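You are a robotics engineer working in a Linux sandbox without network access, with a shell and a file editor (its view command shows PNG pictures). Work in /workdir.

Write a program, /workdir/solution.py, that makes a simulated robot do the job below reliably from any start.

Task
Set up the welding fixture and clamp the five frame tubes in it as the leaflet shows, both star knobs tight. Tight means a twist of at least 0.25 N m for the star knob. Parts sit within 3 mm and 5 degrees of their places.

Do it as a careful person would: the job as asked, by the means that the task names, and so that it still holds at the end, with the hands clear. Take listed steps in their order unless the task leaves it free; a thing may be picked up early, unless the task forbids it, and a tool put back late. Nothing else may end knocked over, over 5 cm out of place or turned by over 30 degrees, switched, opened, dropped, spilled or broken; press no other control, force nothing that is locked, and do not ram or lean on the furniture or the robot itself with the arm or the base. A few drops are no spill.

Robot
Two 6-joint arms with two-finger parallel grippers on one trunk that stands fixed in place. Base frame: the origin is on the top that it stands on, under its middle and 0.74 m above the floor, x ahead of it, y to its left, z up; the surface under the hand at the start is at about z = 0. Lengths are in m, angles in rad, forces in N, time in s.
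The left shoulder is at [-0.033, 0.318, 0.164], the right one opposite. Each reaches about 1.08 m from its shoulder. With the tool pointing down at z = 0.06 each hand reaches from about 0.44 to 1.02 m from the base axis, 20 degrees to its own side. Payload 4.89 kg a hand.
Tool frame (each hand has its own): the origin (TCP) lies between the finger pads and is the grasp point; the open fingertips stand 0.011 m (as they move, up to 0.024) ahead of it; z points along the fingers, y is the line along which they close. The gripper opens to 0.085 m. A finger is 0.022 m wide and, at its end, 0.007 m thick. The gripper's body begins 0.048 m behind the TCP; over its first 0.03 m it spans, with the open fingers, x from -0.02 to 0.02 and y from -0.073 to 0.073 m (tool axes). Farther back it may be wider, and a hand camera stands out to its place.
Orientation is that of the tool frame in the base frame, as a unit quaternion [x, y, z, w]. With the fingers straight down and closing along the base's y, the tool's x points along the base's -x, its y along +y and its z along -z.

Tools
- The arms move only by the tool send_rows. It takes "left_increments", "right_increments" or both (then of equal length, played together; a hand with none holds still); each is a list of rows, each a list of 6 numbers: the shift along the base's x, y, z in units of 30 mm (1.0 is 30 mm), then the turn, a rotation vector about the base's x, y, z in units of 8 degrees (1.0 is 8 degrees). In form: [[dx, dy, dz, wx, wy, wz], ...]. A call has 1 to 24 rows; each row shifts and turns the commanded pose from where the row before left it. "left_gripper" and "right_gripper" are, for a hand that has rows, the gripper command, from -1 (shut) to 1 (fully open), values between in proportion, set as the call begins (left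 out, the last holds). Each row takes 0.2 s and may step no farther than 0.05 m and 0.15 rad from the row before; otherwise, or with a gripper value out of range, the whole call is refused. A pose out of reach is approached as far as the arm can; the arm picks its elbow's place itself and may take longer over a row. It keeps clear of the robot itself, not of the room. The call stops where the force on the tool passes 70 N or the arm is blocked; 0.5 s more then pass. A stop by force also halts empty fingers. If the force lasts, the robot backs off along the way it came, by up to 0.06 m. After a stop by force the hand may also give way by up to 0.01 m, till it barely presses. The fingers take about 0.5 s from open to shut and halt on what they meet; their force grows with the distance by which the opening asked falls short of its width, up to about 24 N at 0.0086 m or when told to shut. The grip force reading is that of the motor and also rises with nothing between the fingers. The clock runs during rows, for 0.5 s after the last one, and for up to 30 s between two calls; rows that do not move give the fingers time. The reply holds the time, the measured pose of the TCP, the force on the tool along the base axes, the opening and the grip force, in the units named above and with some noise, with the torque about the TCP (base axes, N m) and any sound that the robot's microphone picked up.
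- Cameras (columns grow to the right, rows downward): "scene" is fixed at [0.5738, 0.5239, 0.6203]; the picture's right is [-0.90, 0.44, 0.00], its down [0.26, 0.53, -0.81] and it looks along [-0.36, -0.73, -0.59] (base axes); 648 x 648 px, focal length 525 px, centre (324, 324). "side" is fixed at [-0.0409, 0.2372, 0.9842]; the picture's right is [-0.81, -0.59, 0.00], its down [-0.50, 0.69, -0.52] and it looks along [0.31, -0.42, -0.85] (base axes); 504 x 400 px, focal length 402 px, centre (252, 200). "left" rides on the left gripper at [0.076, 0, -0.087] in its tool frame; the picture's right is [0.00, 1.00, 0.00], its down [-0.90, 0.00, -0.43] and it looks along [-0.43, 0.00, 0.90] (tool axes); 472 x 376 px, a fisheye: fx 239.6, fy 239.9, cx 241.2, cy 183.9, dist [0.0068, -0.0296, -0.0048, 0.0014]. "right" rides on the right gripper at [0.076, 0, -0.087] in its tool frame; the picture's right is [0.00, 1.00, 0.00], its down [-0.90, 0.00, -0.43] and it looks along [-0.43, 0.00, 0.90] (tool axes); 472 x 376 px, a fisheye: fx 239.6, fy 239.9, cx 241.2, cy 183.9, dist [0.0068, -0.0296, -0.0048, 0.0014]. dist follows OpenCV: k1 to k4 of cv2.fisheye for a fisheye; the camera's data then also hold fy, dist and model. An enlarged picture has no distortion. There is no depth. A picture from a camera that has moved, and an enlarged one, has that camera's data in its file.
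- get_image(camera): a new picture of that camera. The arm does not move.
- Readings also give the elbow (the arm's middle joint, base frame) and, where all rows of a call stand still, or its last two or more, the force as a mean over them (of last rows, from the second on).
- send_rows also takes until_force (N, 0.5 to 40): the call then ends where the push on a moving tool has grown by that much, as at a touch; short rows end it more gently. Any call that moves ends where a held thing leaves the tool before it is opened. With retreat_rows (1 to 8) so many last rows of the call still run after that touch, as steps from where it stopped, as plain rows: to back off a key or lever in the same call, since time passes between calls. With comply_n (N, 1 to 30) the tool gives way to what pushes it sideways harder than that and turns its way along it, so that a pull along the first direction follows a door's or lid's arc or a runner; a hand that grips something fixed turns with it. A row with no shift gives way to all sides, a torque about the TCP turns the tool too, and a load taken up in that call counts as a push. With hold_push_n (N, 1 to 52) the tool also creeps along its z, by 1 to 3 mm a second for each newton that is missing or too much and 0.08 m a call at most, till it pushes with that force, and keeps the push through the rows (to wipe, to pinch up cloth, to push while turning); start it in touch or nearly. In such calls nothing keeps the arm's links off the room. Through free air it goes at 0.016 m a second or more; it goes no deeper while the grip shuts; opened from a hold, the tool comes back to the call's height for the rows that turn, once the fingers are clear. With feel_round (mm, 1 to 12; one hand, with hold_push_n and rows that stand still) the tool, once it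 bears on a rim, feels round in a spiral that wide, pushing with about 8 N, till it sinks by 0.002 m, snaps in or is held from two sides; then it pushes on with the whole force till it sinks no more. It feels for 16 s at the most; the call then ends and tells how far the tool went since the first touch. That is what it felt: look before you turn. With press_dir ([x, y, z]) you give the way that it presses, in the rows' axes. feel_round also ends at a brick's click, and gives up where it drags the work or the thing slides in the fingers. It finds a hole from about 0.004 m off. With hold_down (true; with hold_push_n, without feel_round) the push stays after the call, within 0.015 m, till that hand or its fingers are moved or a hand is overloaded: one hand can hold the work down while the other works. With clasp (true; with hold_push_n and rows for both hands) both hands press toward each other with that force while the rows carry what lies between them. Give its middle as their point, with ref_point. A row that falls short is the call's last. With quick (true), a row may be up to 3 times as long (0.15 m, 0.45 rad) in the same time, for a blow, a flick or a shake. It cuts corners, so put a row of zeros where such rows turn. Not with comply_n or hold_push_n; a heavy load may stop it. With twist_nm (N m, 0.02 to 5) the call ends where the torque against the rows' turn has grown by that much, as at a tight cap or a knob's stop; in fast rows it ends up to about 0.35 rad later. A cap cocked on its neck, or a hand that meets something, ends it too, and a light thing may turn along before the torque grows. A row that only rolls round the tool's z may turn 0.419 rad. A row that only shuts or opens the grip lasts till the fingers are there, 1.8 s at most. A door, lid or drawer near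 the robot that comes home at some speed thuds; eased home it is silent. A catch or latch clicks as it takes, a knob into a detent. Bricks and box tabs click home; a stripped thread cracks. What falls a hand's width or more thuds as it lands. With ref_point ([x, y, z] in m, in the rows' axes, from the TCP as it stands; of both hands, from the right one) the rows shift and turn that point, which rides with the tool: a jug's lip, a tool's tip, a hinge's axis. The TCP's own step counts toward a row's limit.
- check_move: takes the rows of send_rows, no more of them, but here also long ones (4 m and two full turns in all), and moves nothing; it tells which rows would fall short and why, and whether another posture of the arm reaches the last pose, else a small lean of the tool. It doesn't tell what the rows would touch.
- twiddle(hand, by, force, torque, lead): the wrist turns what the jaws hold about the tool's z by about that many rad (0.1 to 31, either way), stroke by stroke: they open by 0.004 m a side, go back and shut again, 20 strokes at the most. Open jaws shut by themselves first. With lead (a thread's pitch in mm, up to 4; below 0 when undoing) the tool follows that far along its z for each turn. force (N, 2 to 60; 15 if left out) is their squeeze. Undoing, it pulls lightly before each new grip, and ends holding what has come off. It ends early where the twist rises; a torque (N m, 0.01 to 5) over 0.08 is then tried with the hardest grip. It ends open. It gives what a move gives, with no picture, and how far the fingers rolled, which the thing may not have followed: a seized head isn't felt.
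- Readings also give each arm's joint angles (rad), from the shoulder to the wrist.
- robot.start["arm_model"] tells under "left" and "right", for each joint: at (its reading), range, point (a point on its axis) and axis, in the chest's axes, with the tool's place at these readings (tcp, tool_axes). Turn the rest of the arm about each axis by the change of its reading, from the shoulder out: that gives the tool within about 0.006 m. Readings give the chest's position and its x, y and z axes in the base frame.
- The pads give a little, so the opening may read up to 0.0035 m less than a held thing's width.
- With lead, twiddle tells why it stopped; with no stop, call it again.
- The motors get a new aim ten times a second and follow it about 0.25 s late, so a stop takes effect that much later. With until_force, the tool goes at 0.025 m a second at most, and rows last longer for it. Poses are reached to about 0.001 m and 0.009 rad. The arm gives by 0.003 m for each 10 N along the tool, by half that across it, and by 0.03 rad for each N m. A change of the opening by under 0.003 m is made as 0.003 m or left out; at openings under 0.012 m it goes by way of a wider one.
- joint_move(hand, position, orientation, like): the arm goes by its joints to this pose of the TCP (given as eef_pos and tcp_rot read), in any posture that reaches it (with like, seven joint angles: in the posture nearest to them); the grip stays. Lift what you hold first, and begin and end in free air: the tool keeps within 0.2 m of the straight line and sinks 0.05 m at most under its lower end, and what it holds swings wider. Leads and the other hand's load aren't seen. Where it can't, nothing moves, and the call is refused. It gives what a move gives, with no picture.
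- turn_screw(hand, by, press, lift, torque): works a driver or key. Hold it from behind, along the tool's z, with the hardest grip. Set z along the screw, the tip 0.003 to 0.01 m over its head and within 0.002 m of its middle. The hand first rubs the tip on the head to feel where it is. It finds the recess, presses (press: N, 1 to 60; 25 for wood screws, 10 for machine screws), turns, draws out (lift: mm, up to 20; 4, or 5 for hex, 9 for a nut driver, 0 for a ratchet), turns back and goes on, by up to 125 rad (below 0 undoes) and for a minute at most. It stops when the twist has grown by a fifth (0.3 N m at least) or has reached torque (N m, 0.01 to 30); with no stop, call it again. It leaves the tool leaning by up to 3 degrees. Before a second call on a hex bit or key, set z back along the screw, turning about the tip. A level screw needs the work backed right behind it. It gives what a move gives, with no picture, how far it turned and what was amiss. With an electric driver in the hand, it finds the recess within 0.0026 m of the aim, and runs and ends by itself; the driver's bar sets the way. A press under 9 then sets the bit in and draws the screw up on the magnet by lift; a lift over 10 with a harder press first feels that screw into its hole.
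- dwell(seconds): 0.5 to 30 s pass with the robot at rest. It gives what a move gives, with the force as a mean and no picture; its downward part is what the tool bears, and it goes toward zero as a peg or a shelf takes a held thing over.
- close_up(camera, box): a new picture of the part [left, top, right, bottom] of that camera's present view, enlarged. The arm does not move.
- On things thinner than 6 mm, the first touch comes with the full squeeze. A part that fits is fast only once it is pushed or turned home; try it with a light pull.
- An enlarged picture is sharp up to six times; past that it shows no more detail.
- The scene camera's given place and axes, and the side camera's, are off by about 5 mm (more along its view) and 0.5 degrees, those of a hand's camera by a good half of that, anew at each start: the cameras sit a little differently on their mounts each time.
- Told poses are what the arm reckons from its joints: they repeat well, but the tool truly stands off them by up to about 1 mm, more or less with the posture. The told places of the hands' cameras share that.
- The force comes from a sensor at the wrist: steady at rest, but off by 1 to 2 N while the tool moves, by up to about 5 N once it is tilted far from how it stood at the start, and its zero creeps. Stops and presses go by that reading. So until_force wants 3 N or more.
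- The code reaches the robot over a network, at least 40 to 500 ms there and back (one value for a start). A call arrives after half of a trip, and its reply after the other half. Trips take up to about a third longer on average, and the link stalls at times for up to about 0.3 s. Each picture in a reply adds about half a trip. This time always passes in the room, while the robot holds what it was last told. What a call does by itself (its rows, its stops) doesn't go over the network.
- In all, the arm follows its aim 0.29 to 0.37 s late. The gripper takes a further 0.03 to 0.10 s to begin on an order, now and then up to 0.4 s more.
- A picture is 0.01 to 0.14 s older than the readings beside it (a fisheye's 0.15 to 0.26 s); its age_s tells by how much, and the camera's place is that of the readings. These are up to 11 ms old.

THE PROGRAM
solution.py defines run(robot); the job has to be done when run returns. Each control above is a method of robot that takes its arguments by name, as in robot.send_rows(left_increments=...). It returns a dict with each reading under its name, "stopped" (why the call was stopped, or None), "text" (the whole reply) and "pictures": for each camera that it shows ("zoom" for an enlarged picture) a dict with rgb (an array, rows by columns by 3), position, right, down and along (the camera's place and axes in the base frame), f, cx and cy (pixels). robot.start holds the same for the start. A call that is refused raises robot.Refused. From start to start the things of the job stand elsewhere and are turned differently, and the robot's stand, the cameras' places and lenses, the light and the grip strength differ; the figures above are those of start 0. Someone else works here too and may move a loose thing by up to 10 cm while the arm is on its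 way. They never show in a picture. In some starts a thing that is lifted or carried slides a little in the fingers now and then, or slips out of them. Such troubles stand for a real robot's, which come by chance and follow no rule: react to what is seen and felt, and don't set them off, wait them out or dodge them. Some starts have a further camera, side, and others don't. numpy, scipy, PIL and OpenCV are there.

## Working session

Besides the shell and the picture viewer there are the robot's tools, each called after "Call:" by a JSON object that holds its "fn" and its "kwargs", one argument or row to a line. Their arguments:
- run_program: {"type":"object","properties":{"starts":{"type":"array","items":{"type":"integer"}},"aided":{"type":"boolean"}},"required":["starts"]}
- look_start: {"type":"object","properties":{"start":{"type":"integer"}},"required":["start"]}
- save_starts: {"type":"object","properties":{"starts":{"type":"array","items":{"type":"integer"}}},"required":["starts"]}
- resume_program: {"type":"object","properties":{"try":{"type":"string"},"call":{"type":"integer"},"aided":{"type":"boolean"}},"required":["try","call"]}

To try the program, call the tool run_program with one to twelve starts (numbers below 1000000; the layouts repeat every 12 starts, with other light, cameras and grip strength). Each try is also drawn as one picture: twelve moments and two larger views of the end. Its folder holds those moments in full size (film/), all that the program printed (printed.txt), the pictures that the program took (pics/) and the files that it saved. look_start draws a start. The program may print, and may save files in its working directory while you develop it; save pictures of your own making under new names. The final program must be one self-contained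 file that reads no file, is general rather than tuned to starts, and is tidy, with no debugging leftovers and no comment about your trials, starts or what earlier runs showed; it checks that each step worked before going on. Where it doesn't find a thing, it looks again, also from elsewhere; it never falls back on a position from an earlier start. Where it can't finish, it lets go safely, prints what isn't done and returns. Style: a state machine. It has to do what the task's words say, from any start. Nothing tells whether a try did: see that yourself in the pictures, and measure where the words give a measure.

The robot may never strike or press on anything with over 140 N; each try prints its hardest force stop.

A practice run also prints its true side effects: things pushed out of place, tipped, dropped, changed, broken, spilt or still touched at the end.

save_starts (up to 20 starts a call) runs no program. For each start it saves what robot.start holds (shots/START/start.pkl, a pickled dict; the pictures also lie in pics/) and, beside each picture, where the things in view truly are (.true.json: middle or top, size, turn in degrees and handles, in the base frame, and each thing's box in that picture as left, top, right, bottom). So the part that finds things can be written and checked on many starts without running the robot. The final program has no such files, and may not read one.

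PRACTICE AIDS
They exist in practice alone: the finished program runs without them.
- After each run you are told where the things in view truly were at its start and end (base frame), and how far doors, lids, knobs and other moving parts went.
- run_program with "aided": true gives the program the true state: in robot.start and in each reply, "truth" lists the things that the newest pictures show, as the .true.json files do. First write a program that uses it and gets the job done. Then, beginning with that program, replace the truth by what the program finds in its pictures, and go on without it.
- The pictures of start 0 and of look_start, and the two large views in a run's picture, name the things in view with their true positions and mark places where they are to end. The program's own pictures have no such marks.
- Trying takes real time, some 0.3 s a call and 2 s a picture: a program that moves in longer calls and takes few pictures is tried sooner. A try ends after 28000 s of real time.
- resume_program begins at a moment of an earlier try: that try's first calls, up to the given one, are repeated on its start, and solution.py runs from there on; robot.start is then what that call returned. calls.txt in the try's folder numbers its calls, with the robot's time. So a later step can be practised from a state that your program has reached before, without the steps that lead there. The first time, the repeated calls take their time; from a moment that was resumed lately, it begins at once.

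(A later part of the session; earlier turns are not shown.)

```bash
cd /workdir; ls; wc -l src/*; cat build.sh; cat dev/opt.py
```

```text
build.sh
dev
pics
runs
shots
solution.py
src
start0
v
   204 src/10_head.py
   258 src/20_things.py
   333 src/30_arm.py
   277 src/40_sight.py
   274 src/50_parts.py
   155 src/60_workplace.py
   207 src/70_plans.py
   121 src/80_seating.py
   436 src/90_job.py
  2265 total
#!/bin/sh
# usage: build.sh [dev add-ons...]
cd /workdir
cat src/*.py "$@" > solution.py
python -c "import ast;ast.parse(open('solution.py').read())" && wc -l solution.py
MOST_TROUBLES=10
MOST_SURVEYS=3
cv2.setNumThreads(1)
```

```bash
cd /workdir; cat src/90_job*
```

```text
# ------------------------------------------------------------------ the job

MOST_STEPS = 900
MOST_TROUBLES = 40
MOST_SURVEYS = 6
KNOB_LIFTS = np.linspace(0, KNOB.entry, 3)
CALIBRATION_VIEWS = ((-0.03, -0.13, DOWN, 0.0), (0.05, -0.13, leaning(1.57, 0.3), 1.57), (0, 0, leaning(0, 0.5), 0.0),
                     (0.05, 0.13, DOWN, -1.57), (-0.03, 0.13, leaning(-1.57, 0.3), -2.8))


def patch(x, y, z, radius):
    """Points spread over a level square."""
    span = np.linspace(-radius, radius, 5)
    return np.array([(x + a, y + b, z) for a in span for b in span])


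def outer_points(kind, pose):
    """The points of a part that a look from above should see."""
    points = apply(pose, kind.skin)
    return points[points[:, 2] > np.median(points[:, 2]) - 0.001]


def ways_on(kind):
    """How a part may sit at its place: a bar can swivel on its stud, and a knob ride high on it."""
    if kind is KNOB:
        return [turn(Z * yaw, Z * lift) for yaw in np.radians((0, 20, 40)) for lift in KNOB_LIFTS]
    return [turn(Z * yaw) for yaw in np.radians(np.arange(-40, 41, 8))] if kind is BAR else [UPRIGHT]


def misplacement(kind, pose, place):
    """How far and by what angle a part is off a place."""
    shift = length(apply(pose, kind.middle) - apply(place, kind.middle))
    if kind in (PIN, WASHER, KNOB):
        lean = angle(pose[:3, 2], place[:3, 2])
        return shift, min(lean, np.pi - lean) if kind is WASHER else lean
    return shift, min(length(difference(pose, place @ like)[1]) for like in kind.alike)


def fits(kind, pose, place):
    shift, turned = misplacement(kind, pose, place)
    return shift < 0.0025 and turned < 0.07


class Job:
    """A state machine: each state is a method that acts, checks, and returns the next state."""

    def __init__(self, robot):
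        self.robot, self.work = robot, Workplace(robot)
        self.planner = Planner(self.work)
        self.places = leaflet_places()
        self.plan = None                # the transfer under way
        self.place = None               # the place that has just been filled
        self.views = []                 # the latest close views
        self.fresh = []                 # the parts that were found in them
        self.seen = None                # the part's pose as the hand last saw it
        self.down = None                # which way was down in the tool's frame as the part was lifted
        self.gauged = False
        self.lost = None                # (kind, spot) of a part that is not where it was
        self.attempts = 0               # failed ones in this transfer
        self.setbacks = 0               # troubles since the last success or survey
        self.steps = self.troubles = self.surveys = 0

    def run(self):
        state = self.find_fixture
        while state:
            state = self.step(state)

    def step(self, state):
        endings = (self.let_go, self.finish, self.report)
        self.steps += 1
        if state not in endings and (self.steps > MOST_STEPS or self.troubles > MOST_TROUBLES):
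            return self.let_go
        try:
            return state()
        except (Trouble, self.robot.Refused) as trouble:
            print(f"{state.__name__}: {trouble}")
            self.troubles += 1
            self.setbacks += 1
            return endings[endings.index(state) + 1] if state in endings else self.recover

    # ---- getting to know the bench

    def find_fixture(self):
        work = self.work
        for height, hand in itertools.product((0.42, 0.52), work.hands):
            for y in np.array([-0.45, -0.2, 0.05, -0.7]) * hand.arm.mirror[1]:
                work.call_on(hand)
                work.travel(hand, tool_down((0.38, y, height)))
                plate, share = find_plate(work.snap(hand, patch(0.42, y, 0, 0.3)))
                if share > 0.8:
                    work.plate = plate
                    work.choose_parking()
                    return self.calibrate
        print("The fixture plate was not found.")
        return self.finish

    def calibrate(self):
        """Each hand measures the plate and its own camera's mount."""
        work = self.work
        for hand in [hand for hand in work.hands if hand.plate is None]:
            views = [work.look(apply(work.plate, HOLES[length(HOLES - (x, y, 0)) < 0.11] + 0.002 * Z), 0.22, hand,
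                               margin=0.02, sight=sight, yaw=yaw) for x, y, sight, yaw in CALIBRATION_VIEWS]
            views = [view for view in views if view]
            if len(views) > 1:
                plate, misfit = calibrate(hand.camera, views, work.plate, Solids(work.furniture()))
                if misfit > 0.0005:
                    raise Trouble("the plate's holes do not fit the pictures")
                hand.plate = plate
                work.plate = turn(Z * difference(np.eye(4), plate)[1][2], (*plate[:2, 3], PLATE_TOP))
        ready = [hand for hand in work.hands if hand.plate is not None]
        if not ready:
            raise Trouble("no hand can get a good look at the plate")
        for hand in work.hands:
            if hand.plate is None:
                hand.plate, hand.camera.grey = work.plate, ready[0].camera.grey
        return self.survey

    def survey(self):
        """Look the whole bench over, each time from another side, for the parts that are not known."""
        work, views = self.work, []
        sight = leaning(2.1 * self.surveys, 0.35) if self.surveys else DOWN
        self.surveys, self.setbacks, self.lost, self.views, self.fresh = self.surveys + 1, 0, None, [], []
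        standing = Solids(surroundings(work.plate) + mast())
        for row, y in enumerate(np.linspace(0.5, -0.5, 6)):
            for x in (-0.28, -0.05, 0.2)[::1 if row % 2 else -1]:
                points = apply(work.plate, patch(x, y, -0.02, 0.11))
                points = points[standing.distance(points) > 0]
                if len(points) > 3:
                    points[:, 2] = ground(work.plate, points) + 0.02
                    views.append(work.look(points, 0.36, margin=0.08, sight=sight))
        views = [view for view in views if view]
        corners = apply(work.plate, [(x, y, 0) for x in BENCH[0] for y in BENCH[1]])
        self.take_stock(views, Chart(corners.min(0)[:2], corners.max(0)[:2], work.plate), FOUND)
        return self.choose

    def search(self):
        """Look from all sides at the spot where a part went missing."""
        work, (kind, spot) = self.work, self.lost
        points = patch(spot[0], spot[1], 0, 0.07)
        points[:, 2] = ground(work.plate, points) + 0.03
        sights = [DOWN] + [leaning(azimuth, 0.5) for azimuth in np.arange(3) * 2.1 + 0.9 * self.troubles]
        views = [work.look(points, 0.28 + kind.size / 2, margin=0.08 + kind.size / 2, sight=sight) for sight in sights]
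        self.views, self.lost, reach = [view for view in views if view], None, 0.2 + kind.size
        self.fresh = self.take_stock(self.views, Chart(spot[:2] - reach, spot[:2] + reach, work.plate), 0.7)
        found = sum(part.kind is kind for part in work.parts) == kind.count
        return self.choose if found or self.surveys >= MOST_SURVEYS else self.survey

    def take_stock(self, views, chart, sure):
        """Forget loose parts that are gone from their spots. Returns the missing ones that are found."""
        work, found = self.work, []
        for part in [part for part in work.parts if part.place is None and chart.covers(part.middle)]:
            near, solids = showing(views, part.kind, part.pose), Solids(work.things(but=part))
            in_sight = any(view.sees(outer_points(part.kind, part.pose), solids).all() for view in near)
            if in_sight and refined(part.kind, part.pose, near, solids).score < 0.5 * part.score:
                work.parts.remove(part)
        for kind in KINDS:
            missing = kind.count - sum(part.kind is kind for part in work.parts)
            if missing:
                guesses = [work.plate @ place.pose @ way for place in self.wanted(kind) for way in ways_on(kind)]
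                parts = find_parts(kind, missing, views, chart, work.plate, work.things(), guesses, sure)
                work.parts += parts
                found += [part for part in parts if not self.adopt(part)]
        return found

    def adopt(self, part):
        """Leave a part where it is found if that is its place."""
        for place in self.wanted(part.kind):
            pose = self.work.plate @ place.pose
            if any(fits(part.kind, part.pose, shifted(pose, Z * lift)) for lift in KNOB_LIFTS * (part.kind is KNOB)):
                part.place, place.part, place.done = place, part, part.kind is not KNOB
                return True
        return False

    def forget(self, part):
        """Have a part searched for."""
        self.work.parts.remove(part)
        if part.place:
            part.place.part = None
        self.lost = part.kind, part.middle

    # ---- one transfer

    def open_places(self):
        """The places that the leaflet's present step still has to fill."""
        waiting = [place for place in self.places if not place.done]
        return [place for place in waiting if place.step == waiting[0].step]

    def wanted(self, kind):
        return [place for place in self.open_places() if place.kind is kind and place.part is None]

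    def choose(self):
        """Decide what comes next. Whatever lies astray on the plate is cleared first."""
        work, places = self.work, self.open_places()
        self.plan, self.attempts = None, 0
        if not places:
            return self.finish
        if self.setbacks > 5 and self.surveys < MOST_SURVEYS:
            return self.survey
        self.place = next((place for place in places if place.part), None)
        if self.place:
            return self.tighten if self.place.kind is KNOB else self.verify
        loose = [part for part in work.parts if part.place is None]
        astray = [part for part in loose if over(PLATE, work.plate, part.middle)]
        due = [part for part in loose if part.kind is places[0].kind]
        parts = astray[:1] or [part for part in due if part in self.fresh] or due
        if not parts:
            print(f"No {places[0].kind.name} is known.")
            return self.survey if self.surveys < MOST_SURVEYS else self.finish
        self.plan = self.planner.best(parts, self.wanted(parts[0].kind), work.hands)
        if self.plan is None:
            self.forget(parts[0])
            raise Trouble(f"no hand can get hold of the {parts[0].kind.name}")
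        return self.approach if self.plan.part in self.fresh else self.inspect

    def inspect(self):
        """Look at the part closely, for it may have been moved, and plan anew with what is seen."""
        work, hand, part = self.work, self.plan.hand, self.plan.part
        kind, pick = part.kind, self.plan.pick.pose
        view = work.look(outer_points(kind, part.pose), 0.2 + kind.size, hand, margin=0.08,
                         sight=leaning(np.arctan2(pick[1, 1], pick[0, 1]), 0.3),
                         yaw=np.arctan2(-pick[1, 0], -pick[0, 0]))
        if view is None:
            raise Trouble(f"the {hand.name} hand cannot get a look at the {kind.name}")
        seen = refined(kind, part.pose, [view], Solids(work.things(but=part)))
        if seen.score < max(FOUND, 0.75 * part.score) or misplacement(kind, seen.pose, part.pose)[0] > 0.01:
            self.plan = None
            self.forget(part)
            raise Trouble(f"the {kind.name} does not lie as it did")
        part.pose, self.views, self.fresh = seen.pose, [view], [part]
        self.plan = self.planner.plan(hand, part, [self.plan.goal], self.plan.cost + 3)
        return self.approach if self.plan else self.choose

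    def approach(self):
        """Hover over the part and measure it once more from there."""
        work, plan = self.work, self.plan
        hand, part, kind = plan.hand, plan.part, plan.part.kind
        work.call_on(hand)
        hand.grip(plan.pick.opening)
        work.travel(hand, plan.pick.hover)
        points = outer_points(kind, part.pose)
        points = points[length(points - plan.pick.pose[:3, 3]) < 0.09]
        view = work.snap(hand, widened(points, 0.02))
        solids = Solids(work.things(but=part))
        play = NEARLY_LYING if kind is BLOCK else LYING
        self.seen = fit(kind, part.pose, self.views + [view], solids, play, reaches=(0.004, 0.002, 0.001))
        self.views, self.fresh = [], []
        if score(kind, self.seen, [view], solids) < 0.45 * part.score:
            raise Trouble(f"the {kind.name} does not show where it should be")
        return self.grasp

    def grasp(self):
        work, plan = self.work, self.plan
        hand, part = plan.hand, plan.part
        target = self.seen @ plan.grip
        above_it = shifted(target, 0.028 * unit(Z - target[2, 1] * target[:3, 1]))
        hand.line(shifted(above_it, Z * (plan.pick.lift - 0.028)))
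        if hand.line(above_it, until_force=6) or hand.line(target, step=0.003, until_force=5):
            short = hand.pose[2, 3] - target[2, 3]
            if short > 0.003:
                raise Trouble(f"the fingers met something {1000 * short:.0f} mm above the {part.kind.name}")
            hand.line(shifted(hand.aim, Z * 0.0012))
        hand.grip(0)
        if abs(hand.width - plan.width) > 0.005:
            raise Trouble(f"the fingers shut to {1000 * hand.width:.0f} mm on the {part.kind.name}")
        work.parts.remove(part)
        shift, vector = difference(np.eye(4), inverse(target) @ hand.pose)      # the pads centre the part
        part.pose = inverse(plan.grip @ turn(vector * Y, shift * (X + Z)))
        hand.held, hand.held_width = part, hand.width
        self.down, self.gauged = -hand.pose[2, :3], False
        if hand.lower(shifted(hand.aim @ part.pose, Z * plan.pick.lift), 25, step=0.01):
            self.open_hand(hand, plan.pick.opening, hand.load)
            raise Trouble(f"the {part.kind.name} is stuck")
        return self.carry

    def carry(self):
        self.work.travel(self.plan.hand, self.plan.drop.hover)
        self.plan.hand.check_hold()
        return self.seat if self.gauged else self.gauge

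    def gauge(self):
        """See whether the part has slid in the fingers, and allow for it."""
        work, plan = self.work, self.plan
        hand, part, kind = plan.hand, plan.part, plan.part.kind
        points = apply(hand.load, kind.skin)
        view = work.snap(hand, widened(points[length(points - hand.pose[:3, 3]) < 0.1], 0.012))
        hand.check_hold()
        pose = slide(kind, hand.load, view, (self.down, -hand.pose[2, :3]))
        self.gauged = True
        if pose is None:
            return self.seat
        pitch = length(difference(hand.load, pose)[1])
        part.pose = inverse(hand.pose) @ pose
        print(f"The {kind.name} has slid in the fingers.")
        if plan.place is None or pitch < 0.1:
            self.plan = self.planner.plan(hand, part, [plan.goal], plan.cost + 3) or plan
        return self.put_aside if self.plan is plan else self.carry

    def put_aside(self):
        """Put the held part on the bench to take it afresh."""
        hand, part = self.plan.hand, self.plan.part
        plan = self.planner.relay(part, self.wanted(part.kind), [hand])
        if plan is None:
            print(f"There is no spot to put the {part.kind.name} down.")
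            return self.let_go
        self.plan, self.attempts = plan, 0
        return self.carry

    def seat(self):
        plan = self.plan
        hand, kind = plan.hand, plan.part.kind
        target = hand.plate @ plan.target
        if plan.place is None:
            set_down(hand, target)
        elif kind in TUBES:
            outward = hand.plate[:3, :3] @ np.sign(plan.target[:3, 3] * (1, 1, 0))
            leans = np.sign(hand.pose[:3, 2] @ target[:3, 2] + 1e-9)
            lay_tube(hand, target, outward, leans * (-1) ** self.attempts)
        elif kind is KNOB:
            start_thread(hand, target, feel=self.attempts > 0)
        else:
            push_home(hand, target)
        return self.release

    def release(self):
        plan = self.plan
        self.open_hand(plan.hand, plan.drop.opening, self.work.plate @ plan.target)
        if plan.place:
            plan.part.place, plan.place.part = plan.place, plan.part
        if plan.hand.line(shifted(plan.hand.aim, Z * plan.drop.lift), until_force=15):
            raise Trouble("the hand caught on something as it rose")
        return self.choose

    def open_hand(self, hand, opening, pose):
        """Let go of the held part, which stays at that pose."""
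        hand.grip(opening)
        hand.take_bearings()
        part, hand.held = hand.held, None
        part.pose = pose
        self.work.parts.append(part)

    def verify(self):
        """See that the part is in its place."""
        work, place = self.work, self.place
        part, kind = place.part, place.kind
        view = work.look(outer_points(kind, part.pose), 0.17 + kind.size, margin=0.03)
        if view is None:
            raise Trouble(f"no hand can get a look at the {kind.name}")
        plate = next(hand.plate for hand in work.hands if hand.camera is view.camera)
        target = plate @ inverse(work.plate) @ part.pose
        seen = refined(kind, target, [view], Solids(work.things(but=part)))
        if seen.score < FOUND or not fits(kind, seen.pose, target):
            self.forget(part)
            raise Trouble(f"the {kind.name} does not show in its place")
        place.done, self.setbacks = True, 0
        return self.choose

    def tighten(self):
        """Turn a knob that has been started on its stud until it is tight."""
        work, place = self.work, self.place
        hand, spot = self.planner.wrench(place)
        work.call_on(hand)
        hand.grip(spot.opening)
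        work.travel(hand, spot.hover)
        try:
            if hand.line(spot.pose, step=0.005, until_force=6):
                raise Trouble("the fingers met something above the knob")
            screw_down(hand)
            check_knob(hand, hand.plate @ place.pose)
        except Trouble:
            self.forget(place.part)
            raise
        place.done, self.setbacks = True, 0
        work.rise(hand)
        return self.choose

    # ---- when something goes wrong, and at the end

    def get_clear(self, hand):
        """Find out whether a hand still holds its part, and lift it."""
        hand.follow([hand.aim] * 2)
        hand.aim = hand.pose
        if hand.held and not hand.holds():
            self.lost = hand.held.kind, self.work.whereabouts(hand.held)
            hand.held = self.plan = None
        if not hand.held and hand.opening == 0:
            hand.grip(hand.width + 0.012)
        self.work.rise(hand)

    def recover(self):
        """Get clear and take the job up again."""
        work = self.work
        for hand in work.hands:
            self.get_clear(hand)
        if work.plate is None:
            return self.find_fixture
        if any(hand.plate is None for hand in work.hands):
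            return self.calibrate
        plan = self.plan
        if plan and plan.hand.held:
            self.attempts, self.gauged = self.attempts + 1, False
            if plan.place and self.attempts < 2 + (plan.part.kind in TUBES):
                return self.carry
            work.spurned.append((plan.hand, plan.drop.pose))
            return self.put_aside
        if plan and plan.part.place is None:
            work.spurned.append((plan.hand, plan.pick.pose))
            self.forget(plan.part)
        self.plan = None
        return self.search if self.lost else self.choose

    def let_go(self):
        """The job cannot be finished: set down gently what is held."""
        for hand in self.work.hands:
            self.get_clear(hand)
            if hand.held:
                plan = self.planner.relay(hand.held, [], [hand])
                if plan:
                    with suppress(Trouble):
                        self.work.travel(hand, plan.drop.hover)
                hand.line(shifted(hand.aim, -Z * hand.aim[2, 3]), step=0.004, until_force=4)
                self.open_hand(hand, hand.width + 0.012, hand.load)
        return self.finish

    def finish(self):
        for hand in self.work.hands:
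            self.work.rise(hand)
            self.work.park(hand)
        return self.report

    def report(self):
        undone = [place.label for place in self.places if not place.done]
        print("Not done: " + "; ".join(undone) if undone else "The fixture is set up and both knobs are tight.")


def run(robot):
    Job(robot).run()
```

```bash
cd /workdir; cat src/80_seating*
```

```text
# ------------------------------------------------------------------ seating a part by touch

SEATED = 0.0035                 # a part that stops this close above its place is in
TUBE_SEATED = 0.016              # a tube may have slid down in the fingers by this much
TIGHTEN_TO = 0.45               # N m, safely over the 0.25 that counts as tight


def height_over(hand, target):
    """How far the middle of the held part is above that of its target."""
    middle = hand.held.kind.middle
    return apply(hand.load, middle)[2] - apply(target, middle)[2]


def come_down(hand, pose):
    """Line the held part up over a pose and lower it there, where nothing should be in its way."""
    over_it = shifted(pose, Z * max(height_over(hand, pose), 0))
    if hand.lower(over_it, 10) or hand.lower(pose, 8):
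        raise Trouble(f"the {hand.held.kind.name} met something {1000 * height_over(hand, pose):.0f} mm too early")


def check_depth(hand, target):
    if height_over(hand, target) > (TUBE_SEATED if hand.held.kind in TUBES else SEATED):
        raise Trouble(f"the {hand.held.kind.name} stopped {1000 * height_over(hand, target):.0f} mm above its place")


def set_down(hand, target):
    """Stand the held part on the bench."""
    come_down(hand, shifted(target, Z * 0.02))
    hand.lower(shifted(target, -Z * 0.008), 3.5, step=0.0015)


def push_home(hand, target):
    """Bring pegs into their holes, or a bore down its stud."""
    come_down(hand, shifted(target, Z * (hand.held.kind.entry + 0.013)))
    hand.lower(shifted(target, -Z * 0.003), 8, step=0.002)
    if height_over(hand, target) > SEATED:
        hand.follow([hand.aim] * 4, hold_push_n=14, feel_round=4, press_dir=[0, 0, -1])
        hand.check_hold()
    check_depth(hand, target)


def lay_tube(hand, target, outward, way):
    """Lay a tube between its stops, which leave it hardly any play.

    One end goes down first and feels for its stop, then the other end follows,
    and last the tube is pushed outward against the corner blocks.
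    """
    half = hand.held.kind.body[0].half[2]
    along = way * target[:3, 2]
    inside = shifted(target, -0.003 * outward)
    raised = shifted(inside, Z * 0.013)
    pivot = raised[:3, 3] + along * half - Z * 0.003
    tilted = turn_about(pivot, np.cross(Z, along) * 0.01 / half) @ raised
    come_down(hand, shifted(tilted, -along * (0.003 + 0.03 * half)))
    for force in (4, 8):
        if not hand.lower(shifted(tilted, along * 0.02), force, step=0.001):
            raise Trouble("the tube's end did not find its stop")
        found = along * ((hand.load[:3, 3] - tilted[:3, 3]) @ along)
        if found @ along > -0.0015:
            break
    hand.lower(shifted(raised, found), 10, step=0.002)
    if hand.lower(shifted(inside, found + Z * 0.002), 10, step=0.002):
        check_depth(hand, target)
        found = found + Z * height_over(hand, target)
        hand.lower(shifted(inside, found + Z * 0.002), 20)
    if outward.any():
        if not hand.lower(shifted(target, found + Z * 0.002 + 0.005 * outward), 6, step=0.001):
            raise Trouble("the tube's side did not find the corner blocks")
    hand.lower(shifted(hand.aim @ hand.held.pose, -Z * 0.005), 8, step=0.001)
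    check_depth(hand, target)


def start_thread(hand, target, feel):
    """Set a knob on its stud and turn it on until a light pull shows that it has caught."""
    on_top = shifted(target, Z * KNOB.entry)
    come_down(hand, shifted(on_top, Z * 0.008))
    if not hand.lower(shifted(on_top, -Z * 0.006), 4, step=0.001):
        raise Trouble("the knob did not find its stud")
    if feel:
        hand.follow([hand.aim] * 4, hold_push_n=6, feel_round=4, press_dir=[0, 0, -1])
        found = hand.load
        hand.line(shifted(hand.aim, Z * 0.008))
        hand.take_bearings()
        hand.lower(shifted(found, Z * 0.006), 8)
        hand.lower(shifted(found, -Z * 0.004), 4, step=0.001)
    poses = np.array([turn_about(target[:3, 3], -Z * 0.14 * k) @ hand.aim for k in range(1, 41)])
    q, allowed = hand.arm.solve(poses)
    allowed &= np.r_[True, np.abs(np.diff(q[:, 5])) < 1]
    poses = poses[:np.argmin(np.r_[allowed, False])]
    for half in (poses[:20], poses[20:]):
        if len(half):
            hand.follow(shifted(half, Z * (hand.aim[2, 3] - half[0, 2, 3])), hold_push_n=7, press_dir=[0, 0, -1])
    hand.check_hold()
    hand.line(shifted(hand.aim, Z * 0.0015))
    if not hand.lower(shifted(hand.aim @ hand.held.pose, Z * 0.005), 5, step=0.001):
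        raise Trouble("the knob's thread did not catch")


def screw_down(hand):
    """Twiddle the knob between the open fingers down its stud, until a fresh grip cannot turn it on."""
    working = hand.aim
    for _ in range(6):
        reply = hand.note(hand.robot.twiddle(hand=hand.name, by=20, force=20, torque=TIGHTEN_TO,
                                             lead=1000 * THREAD_PITCH))
        hand.aim = hand.pose
        if "torque" in str(reply["stopped"]) and abs(reply["fingers rolled"]) < 0.5:
            return
        hand.grip(0.07)
        hand.line(working)
    raise Trouble("the knob does not get tight")


def check_knob(hand, target):
    """Feel, from the fingers' place round a knob, that it has gone all the way down."""
    top = target[2, 3] + KNOB.corners[:, 2].max()
    hand.line(shifted(hand.aim, Z * 0.04), until_force=15)
    hand.grip(0.02)
    reach = fingertip(hand.width)
    touched = hand.line(shifted(hand.aim, Z * (top - 0.006 + reach - hand.aim[2, 3])), step=0.002, until_force=4)
    if not touched or hand.pose[2, 3] - reach > top + 0.003:
        raise Trouble("the knob does not sit on its washer")
```

```bash
cd /workdir; cat src/10_head.py src/30_arm.py
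```

```text
"""Set up the welding fixture as its leaflet shows and tighten both star knobs.

The hand cameras find the plate and the parts, a small planner picks grips and
collision-free paths, and every part is seated by touch and checked by sight.
The job itself is the state machine `Job` at the end of this file.
"""
import heapq
import itertools
from contextlib import contextmanager, suppress
from dataclasses import dataclass, field, replace
from functools import cache, cached_property

import cv2
import numpy as np
from scipy import ndimage, optimize, special
from scipy.spatial.transform import Rotation

X, Y, Z = np.eye(3)
HANDS = ("right", "left")


class Trouble(Exception):
    """A step did not work; the state machine decides what follows."""


# ------------------------------------------------------------------ frames


def frame(position=(0, 0, 0), rotation=None):
    """A 4 x 4 pose."""
    pose = np.eye(4)
    pose[:3, 3] = position
    if rotation is not None:
        pose[:3, :3] = rotation
    return pose


def turn(vector, position=(0, 0, 0)):
    """The pose at a position that is turned by a rotation vector."""
    return frame(position, Rotation.from_rotvec(vector).as_matrix())


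def turn_about(point, vector):
    """The motion that turns by a rotation vector about a point."""
    return turn(vector, point) @ frame(-np.asarray(point))


def shifted(pose, offset):
    """A pose, or a stack of poses, moved in the base frame."""
    result = np.array(pose)
    result[..., :3, 3] += offset
    return result


def inverse(pose):
    return frame(-pose[:3, 3] @ pose[:3, :3], pose[:3, :3].T)


def apply(pose, points):
    return np.asarray(points) @ pose[:3, :3].T + pose[:3, 3]


def unit(vector):
    return vector / np.maximum(np.linalg.norm(vector, axis=-1, keepdims=True), 1e-12)


def length(vector):
    return np.linalg.norm(vector, axis=-1)


def angle(a, b):
    return np.arccos(np.clip(np.sum(unit(a) * unit(b), axis=-1), -1, 1))


def nearest_axis(direction):
    k = np.argmax(np.abs(direction))
    return np.eye(3)[k] * np.sign(direction[k])


def difference(start, end):
    """The shift and the rotation vector, in base axes, from one pose to another."""
    rotation = Rotation.from_matrix(end[:3, :3] @ start[:3, :3].T)
    return end[:3, 3] - start[:3, 3], rotation.as_rotvec()


def between(start, end, share):
    shift, vector = difference(start, end)
    return shifted(turn_about(start[:3, 3], share * vector) @ start, share * shift)


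def swing(a, b):
    """The shortest rotation vector that takes direction a to direction b."""
    return unit(np.cross(a, b)) * angle(a, b)


# ------------------------------------------------------------------ solids


@dataclass
class Prism:
    """A box along its own z with rounded side edges; a cylinder if fully rounded."""

    pose: np.ndarray
    half: tuple
    radius: float = 0.0
    bevel: tuple = (0.0, 0.0)
    colour: str = ""

    def moved(self, pose):
        return replace(self, pose=pose @ self.pose)

    def ring(self, z, inset=0.0):
        a, b = self.half[0] - self.radius, self.half[1] - self.radius
        steps = 1 if self.radius == 0 else 3 if a > 0 else 7
        points = []
        for k, (sx, sy) in enumerate(((1, 1), (-1, 1), (-1, -1), (1, -1))):
            for t in (k + np.linspace(0, 1, steps)) * np.pi / 2:
                r = self.radius - inset
                points.append((sx * a + r * np.cos(t), sy * b + r * np.sin(t), z))
        return apply(self.pose, points)

    def corners(self):
        h, (low, high) = self.half[2], self.bevel
        rings = [self.ring(-h, low), self.ring(h, high)]
        rings += [self.ring(z) for z, cut in ((low - h, low), (h - high, high)) if cut]
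        return np.vstack(rings)


def box(xs, ys, zs, rounding=0.0):
    low, high = np.array([xs, ys, zs]).T
    return Prism(frame((low + high) / 2), tuple((high - low) / 2), rounding, (0.6 * rounding,) * 2)


def painted(colour, prisms):
    return [replace(prism, colour=colour) for prism in prisms]


def cylinder(x, y, radius, zs, bevel=(0.0, 0.0)):
    return Prism(frame((x, y, np.mean(zs))), (radius, radius, np.ptp(zs) / 2), radius, bevel)


def rod(a, b, radius):
    """The cylinder that encloses a capsule."""
    a, b = np.asarray(a, float), np.asarray(b, float)
    pose = turn(swing(Z, b - a), (a + b) / 2)
    return Prism(pose, (radius, radius, length(b - a) / 2 + radius), radius)


class Solids:
    """A set of prisms, for distances and lines of sight."""

    def __init__(self, prisms):
        self.prisms = list(prisms)
        poses = np.array([p.pose for p in self.prisms]).reshape(-1, 4, 4)
        self.axes, self.middle = poses[:, :3, :3], poses[:, :3, 3]
        self.half = np.array([p.half for p in self.prisms]).reshape(-1, 3)
        self.radius = np.array([p.radius for p in self.prisms])

    def of_colour(self, colour):
        return Solids(p for p in self.prisms if p.colour == colour)

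    def distance(self, points, within=0.1):
        """Signed distance of each point from the nearest solid, up to a limit."""
        flat = np.reshape(points, (-1, 3))
        nearest = np.full(len(flat), within)
        extent = np.einsum("kij,kj->ki", np.abs(self.axes), self.half) + within
        low, high = self.middle - extent, self.middle + extent
        for k in np.flatnonzero(np.all((low < flat.max(0, initial=-9)) & (high > flat.min(0, initial=9)), axis=1)):
            near = np.flatnonzero(np.all((flat > low[k]) & (flat < high[k]), axis=1))
            d = np.abs((flat[near] - self.middle[k]) @ self.axes[k]) - self.half[k]
            a, b, along = d[:, 0] + self.radius[k], d[:, 1] + self.radius[k], d[:, 2]
            across = _corner_distance(a, b) - self.radius[k]
            nearest[near] = np.minimum(nearest[near], _corner_distance(across, along))
        return nearest.reshape(np.shape(points)[:-1])

    def first_hit(self, origin, directions):
        """How far each ray goes before it meets a solid."""
        nearest = np.full(len(directions), np.inf)
        for axes, middle, half, radius in zip(self.axes, self.middle, self.half, self.radius):
            start, way = (origin - middle) @ axes, directions @ axes + 1e-12
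            a, b = (-half - start) / way, (half - start) / way
            enter, leave = np.minimum(a, b).max(1), np.maximum(a, b).min(1)
            if radius == half[0]:
                speed = np.sum(way[:, :2] ** 2, axis=1)
                closest = -way[:, :2] @ start[:2] / speed
                chord = np.sqrt(np.maximum(closest ** 2 + (radius ** 2 - start[:2] @ start[:2]) / speed, 0))
                enter, leave = np.maximum(enter, closest - chord), np.minimum(leave, closest + chord)
            nearest = np.where((enter < leave) & (enter > 0), np.minimum(nearest, enter), nearest)
        return nearest


def _corner_distance(a, b):
    return np.hypot(np.maximum(a, 0), np.maximum(b, 0)) + np.minimum(np.maximum(a, b), 0)


def first_ball_hit(origin, directions, balls):
    """How far each ray goes before it meets one of the balls (x, y, z, radius)."""
    offset = balls[:, :3] - origin
    along = directions @ offset.T
    inside = balls[:, 3] ** 2 - (np.sum(offset ** 2, axis=1) - along ** 2)
    depth = along - np.sqrt(np.maximum(inside, 0))
    return np.where((inside > 0) & (depth > 0), depth, np.inf).min(1)


# ------------------------------------------------------------------ arm model

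FULL_OPENING = 0.085
SELF_GAP = 0.022                # the robot keeps this far from its own body


def fingertip(opening):
    """How far the fingertips stand ahead of the TCP."""
    return np.sqrt(0.057 ** 2 - (opening / 2 - 0.0065) ** 2) - 0.033


def finger_balls(opening):
    """The fingers as balls (x, y, z, radius) in the tool frame."""
    y, tip = opening / 2, fingertip(opening)
    knuckle = np.array([0, y + 0.024, tip - 0.051, 0.012])
    root = np.array([0, 0.061, -0.062 - 0.3 * opening, 0.012])
    balls = [(x, y + 0.0036, tip - back, 0.0036)
             for x in (-0.0074, 0, 0.0074) for back in (0.0036, 0.011, 0.018, 0.026, 0.034)]
    balls += [(x, y + out, tip, 0) for x in (-0.011, 0.011) for out in (0, 0.007)]
    balls += [(0, y + 0.0066, tip - back, 0.0063) for back in (0.014, 0.023, 0.032)]
    balls += [(x, y + 0.009, tip - 0.046, 0.009) for x in (-0.007, 0.007)]
    balls += [(x, y / 2 + 0.01, -0.052, 0.009) for x in (-0.011, 0.011)]
    balls += list(np.linspace(knuckle, root, 3))
    balls = np.array(balls)
    return np.vstack([balls, balls * (1, -1, 1, 1)])


PALM_BALLS = np.array(
    [(0, y, -0.068, 0.021) for y in (-0.014, 0.014)] + [(0, y, -0.088, 0.031) for y in (-0.013, 0.013)]
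    + [(0, 0, -0.115, 0.04), (0.055, 0, -0.112, 0.013)]
    + [(-0.04, y, z, 0.018) for y in (-0.007, 0.007) for z in (-0.093, -0.108)])
CAMERA_BALL = np.array([(0.081, 0, -0.099, 0.022)])


def hand_balls(*openings):
    return np.vstack([finger_balls(w) for w in openings] + [PALM_BALLS, CAMERA_BALL])


class Arm:
    """Kinematics of one arm, elbow up. The left one is the right one's mirror image."""

    UPPER, FORE, OFFSET, WRIST, TOOL = 0.425, 0.392, 0.134, 0.100, 0.242
    LINK_RADII = np.array([0.066, 0.062, 0.056, 0.06, 0.043, 0.045, 0.045, 0.043])
    LINK_BALLS = (0, 3, 7, 3, 8, 4, 3, 4)
    LEVERS = np.array([0.9, 0.9, 0.65, 0.4, 0.35, 0.18])
    JOINTS = [0, 1, 3, 4, 5, 6]

    def __init__(self, model, chest):
        self.mirror = np.array([1, np.sign(model["axis"][0][2]), 1])
        self.shoulder = np.add(model["point"][0], chest)
        self.limits = np.array(model["range"])[self.JOINTS] + (0.08, -0.08)
        self.limits[2, 0] = 0.3
        self.limits[4] = 0.35, np.pi - 0.35

    def forward(self, q):
        """Tool poses and link axes (pairs of end points) for rows of joint angles."""
        q = np.atleast_2d(q).T[..., None]
        out, side = np.cos(q[0]) * X + np.sin(q[0]) * Y, np.cos(q[0]) * Y - np.sin(q[0]) * X
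        bend = q[1] + q[2]
        pitch = bend - q[3]
        elbow = self.UPPER * (np.sin(q[1]) * out + np.cos(q[1]) * Z)
        wrist = elbow + self.FORE * (np.sin(bend) * out + np.cos(bend) * Z)
        ahead = np.cos(pitch) * out - np.sin(pitch) * Z
        z = np.cos(q[4]) * side - np.sin(q[4]) * (np.sin(pitch) * out + np.cos(pitch) * Z)
        x = -np.cos(q[5]) * ahead - np.sin(q[5]) * np.cross(z, ahead)
        bow = wrist + self.OFFSET * side
        hub = bow + self.WRIST * ahead
        links = np.array([
            (0 * out - 0.13 * Z, 0 * out + 0.02 * Z), (0 * out, 0.155 * side),
            (0.138 * side, elbow + 0.138 * side), (elbow + 0.155 * side, elbow + 0.02 * side),
            (elbow + 0.007 * side, wrist + 0.007 * side), (wrist - 0.015 * side, bow),
            (bow - 0.015 * ahead, hub), (hub - 0.02 * z, hub + 0.1 * z)])
        x, z = x * self.mirror, z * self.mirror
        poses = np.tile(np.eye(4), (len(x), 1, 1))
        poses[:, :3] = np.stack([x, np.cross(z, x), z, hub * self.mirror + self.TOOL * z + self.shoulder], 2)
        return poses, links.transpose(2, 0, 1, 3) * self.mirror + self.shoulder

    def solve(self, poses):
        """Joint angles for tool poses, and whether the arm can take them."""
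        poses = np.reshape(poses, (-1, 4, 4))
        x, z = poses[:, :3, 0] * self.mirror, poses[:, :3, 2] * self.mirror
        hub = (poses[:, :3, 3] - self.shoulder) * self.mirror - self.TOOL * z
        reach = length(hub[:, :2])
        q0 = np.arctan2(hub[:, 1], hub[:, 0]) - np.arcsin(self.OFFSET / np.maximum(reach, self.OFFSET))
        out = np.c_[np.cos(q0), np.sin(q0), 0 * q0]
        q4 = angle(z, np.cross(Z, out))
        pitch = np.arctan2(-np.sum(z * out, 1), -z[:, 2])
        ahead = np.cos(pitch)[:, None] * out - np.sin(pitch)[:, None] * Z
        bow = hub - self.WRIST * ahead
        r, h = np.sum(bow * out, 1), bow[:, 2]
        cosine = (r * r + h * h - self.UPPER ** 2 - self.FORE ** 2) / (2 * self.UPPER * self.FORE)
        q2 = np.arccos(np.clip(cosine, -1, 1))
        q1 = np.arctan2(r, h) - np.arctan2(self.FORE * np.sin(q2), self.UPPER + self.FORE * np.cos(q2))
        q5 = np.arctan2(-np.sum(x * np.cross(z, ahead), 1), -np.sum(x * ahead, 1))
        q = np.c_[q0, q1, q2, q1 + q2 - pitch, q4, q5]
        allowed = np.all((q > self.limits[:, 0]) & (q < self.limits[:, 1]), axis=1)
        return q, allowed & (reach > self.OFFSET + 0.04)

    def balls(self, q, carried):
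        """The arm and the balls that ride with the tool: middles, radii, and the link axes."""
        poses, links = self.forward(q)
        middles = [np.linspace(links[:, k, 0], links[:, k, 1], n, axis=1)
                   for k, n in enumerate(self.LINK_BALLS)]
        middles.append(np.einsum("bij,nj->bni", poses[:, :3, :3], carried[:, :3]) + poses[:, None, :3, 3])
        radii = np.r_[np.repeat(self.LINK_RADII, self.LINK_BALLS), carried[:, 3]]
        return np.concatenate(middles, axis=1), radii, links

    def clearance(self, q, carried, solids):
        """For each posture, the least gap of the tool's balls and of the links.

        The links' gap counts toward the solids, the bench and the robot itself.
        """
        middles, radii, links = self.balls(q, carried)
        gaps = np.minimum(solids.distance(middles), middles[..., 2]) - radii
        first = np.cumsum((0,) + self.LINK_BALLS)
        tool = first[-1]
        link_gap = gaps[:, :tool].min(1)
        for link, beyond, margin in ((0, 5, SELF_GAP), (1, 5, SELF_GAP), (2, 6, SELF_GAP), (4, 7, 0)):
            a, b = links[:, None, link, 0], links[:, None, link, 1]
            offset = middles[:, first[beyond]:] - a
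            share = np.clip(np.sum(offset * (b - a), -1) / np.sum((b - a) ** 2, -1), 0, 1)
            own = length(offset - share[..., None] * (b - a)) - radii[first[beyond]:]
            own -= self.LINK_RADII[link] + margin * (radii[first[beyond]:] > 0)
            link_gap = np.minimum(link_gap, own.min(1))
        return gaps[:, tool:], link_gap

    def prisms(self, q, margin=SELF_GAP):
        """The whole arm as solids, from its foot to its hand."""
        poses, links = self.forward(q)
        hand = Prism(poses[0] @ frame((0.02, 0, -0.06)), np.add((0.08, 0.07, 0.08), margin))
        return [rod(a, b, r + margin) for (a, b), r in zip(links[0], self.LINK_RADII)] + [hand]


def tool_down(position, yaw=0.0):
    return turn(Z * yaw, position) @ turn(Y * np.pi)


# ------------------------------------------------------------------ paths

TRAVEL_FLOOR = 0.065            # nothing travels lower than this
TRAVEL_GAP = 0.012
LINK_GAP = 0.012


class Space:
    """The room as one arm finds it, with what its tool carries."""

    def __init__(self, arm, solids, carried):
        self.arm, self.solids, self.carried = arm, solids, carried

    def slack(self, q):
        """By how much postures keep the gaps that travelling needs."""
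        tool, links = self.arm.clearance(q, self.carried, self.solids)
        poses, _ = self.arm.forward(q)
        heights = poses[:, 2, :3] @ self.carried[:, :3].T + poses[:, 2, 3:] - self.carried[:, 3]
        return np.min([tool.min(1) - TRAVEL_GAP, links - LINK_GAP, heights.min(1) - TRAVEL_FLOOR], axis=0)

    def open_way(self, a, b, allowance):
        steps = 2 + int(np.abs(b - a) @ self.arm.LEVERS / 0.025)
        line = np.linspace(a, b, steps)
        return all(self.slack(q).min() >= allowance for q in (line[::5], line))

    def path(self, start, goal, rng):
        """Postures that lead from start to goal in straight lines of the joints."""
        allowance = min(0, self.slack(np.array([start, goal])).min()) - 0.001
        if self.open_way(start, goal, allowance):
            return [goal]
        ends, _ = self.arm.forward([start, goal])
        raised = [shifted(pose, Z * up) for pose in ends for up in (0.04, 0.1, 0.18, 0.3)]
        for count in (0, 40, 160):
            q, allowed = self.arm.solve(raised)
            nodes = np.vstack([q[allowed], self._scatter(start, goal, count, rng)])
            nodes = np.vstack([start, goal, nodes[self.slack(nodes) > 0]] if len(nodes) else [start, goal])
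            way = self._search(nodes, allowance)
            if way:
                return way
        raise Trouble("no free path")

    def _scatter(self, start, goal, count, rng):
        """Random postures between the two and round them: with the tool down, and like theirs."""
        if count == 0:
            return np.zeros((0, 6))
        spots = rng.uniform((0.25, -0.1, 0.12), (0.75, 0.1, 0.55), (count, 3))
        q, allowed = self.arm.solve([tool_down(s + self.arm.shoulder * (1, 1, 0)) for s in spots])
        for joint in (0, 5):
            low, high = sorted((start[joint], goal[joint]))
            q[:, joint] = np.clip(rng.uniform(low - 0.5, high + 0.5, count), *self.arm.limits[joint])
        ends, _ = self.arm.forward([start, goal])
        offsets = rng.uniform((-0.1, -0.2, 0), (0.25, 0.2, 0.25), (count, 3))
        near, possible = self.arm.solve([shifted(ends[k % 2], offset) for k, offset in enumerate(offsets)])
        return np.vstack([q[allowed], near[possible]])

    def _search(self, nodes, allowance):
        """The shortest way from node 0 to node 1; edges are checked as they come up."""
        cost = np.abs(nodes[:, None] - nodes[None]) @ self.arm.LEVERS + 0.15
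        queue, before, checks = [(0.0, 0.0, 0, 0)], {}, 0
        while queue and checks < 900:
            _, spent, node, parent = heapq.heappop(queue)
            if node in before:
                continue
            checks += 1
            if node and not self.open_way(nodes[parent], nodes[node], allowance):
                continue
            before[node] = parent
            if node == 1:
                way = []
                while node:
                    way.insert(0, nodes[node])
                    node = before[node]
                return way
            for other in range(1, len(nodes)):
                if other not in before:
                    total = spent + cost[node, other]
                    heapq.heappush(queue, (total + (other != 1) * 1.5 * cost[other, 1], total, other, node))
        return None


# ------------------------------------------------------------------ moving a hand


class Hand:
    """One arm of the real robot: its readings and its moves."""

    def __init__(self, robot, name, readings):
        self.robot, self.name, self.readings = robot, name, readings
        self.arm = Arm(robot.start["arm_model"][name], robot.start["chest position"])
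        self.parking = None             # the posture in which it waits
        self.aim = self.pose            # the pose that was last commanded
        self.opening = FULL_OPENING     # the opening that was last asked for
        self.camera = Camera(name, robot.start["pictures"][name], self.pose)
        self.plate = None               # the plate's pose as this arm reckons it
        self.held = None                # a Part whose pose is in the tool frame
        self.held_width = 0.0

    def read(self, key):
        return np.array(self.readings[f"{self.name}_{key}"], float)

    @property
    def pose(self):
        return frame(self.read("eef_pos"), Rotation.from_quat(self.read("tcp_rot")).as_matrix())

    @property
    def joints(self):
        return self.read("joint angles")[Arm.JOINTS]

    @property
    def width(self):
        return float(self.read("width"))

    @property
    def load(self):
        """The pose of the held part."""
        return self.pose @ self.held.pose

    def carried(self):
        balls = hand_balls(self.width)
        return np.vstack([balls, self.held.kind.balls(self.held.pose)]) if self.held else balls

    def note(self, reply):
        self.readings.update(reply)
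        return reply

    def follow(self, poses, **options):
        """Send the poses as rows. Returns why the call was stopped, or None."""
        poses = list(poses)
        while poses:
            rows = []
            for pose in poses[:24]:
                shift, vector = difference(self.aim, pose)
                rows.append([float(v) for v in (*shift / 0.03, *np.degrees(vector) / 8)])
                self.aim = pose
            poses = poses[24:]
            reply = self.note(self.robot.send_rows(**{f"{self.name}_increments": rows}, **options))
            if reply["stopped"] or "hold_push_n" in options or "comply_n" in options:
                self.aim = self.pose
            if reply["stopped"]:
                return reply["stopped"]
        return None

    def line(self, target, step=0.02, **options):
        """Go straight to a pose. Returns why the move was stopped, or None."""
        start = self.aim
        shift, vector = difference(start, target)
        count = int(max(length(shift) / step, length(vector) / min(0.12, 6 * step))) + 1
        stopped = self.follow([between(start, target, k / count) for k in range(1, count + 1)], **options)
        if stopped and length(shift) > 0.002:
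            self.aim = between(start, target, (self.pose[:3, 3] - start[:3, 3]) @ shift / (shift @ shift))
        return stopped

    def lower(self, pose, force, step=0.005):
        """Bring the held part to a pose, up to a touch. Returns whether it touched."""
        stopped = self.line(pose @ inverse(self.held.pose), step, until_force=force)
        self.check_hold()
        return bool(stopped)

    def holds(self):
        return self.held is not None and abs(self.width - self.held_width) < 0.006

    def check_hold(self):
        if not self.holds():
            raise Trouble(f"the {self.held.kind.name} is not in the fingers")

    def take_bearings(self):
        """Free of load, the hand stands where it was commanded to, also after the robot has felt its way."""
        shift, vector = difference(self.aim, self.pose)
        if length(shift) > 0.0015 or length(vector) > 0.015:
            self.aim = self.pose

    def glide(self, q, target=None):
        """Go along a straight line of the joints, easing in and out."""
        self.take_bearings()
        line, _ = self.arm.forward(np.linspace(self.joints, q, 41))
        steps = [difference(a, b) for a, b in zip(line, line[1:])]
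        pace = max(max(length(s) / 0.044, length(v) / 0.13) for s, v in steps) * 40
        count = int(max(pace, np.abs(q - self.joints).max() / 0.2)) + 1
        shares = np.r_[0.4, np.ones(count - 1), 0.4, 0.2].cumsum()
        shares /= shares[-1]
        poses, _ = self.arm.forward(self.joints + shares[:, None] * (q - self.joints))
        target = poses[-1] if target is None else target
        before, after = inverse(line[0]) @ self.aim, inverse(poses[-1]) @ target
        stopped = self.follow([p @ between(before, after, s) for p, s in zip(poses, shares)] + [target])
        shift, vector = difference(self.pose, target)
        if stopped or length(shift) > 0.006 or length(vector) > 0.04:
            self.aim = self.pose
            raise Trouble(f"the {self.name} arm did not get where it was sent ({stopped or 'it fell short'})")
        self.aim = between(self.aim, self.pose, 0.4)

    def grip(self, opening):
        self.opening = min(opening, FULL_OPENING)
        command = {f"{self.name}_gripper": 2 * self.opening / FULL_OPENING - 1}
        self.follow([self.aim] * 3, **command)
```

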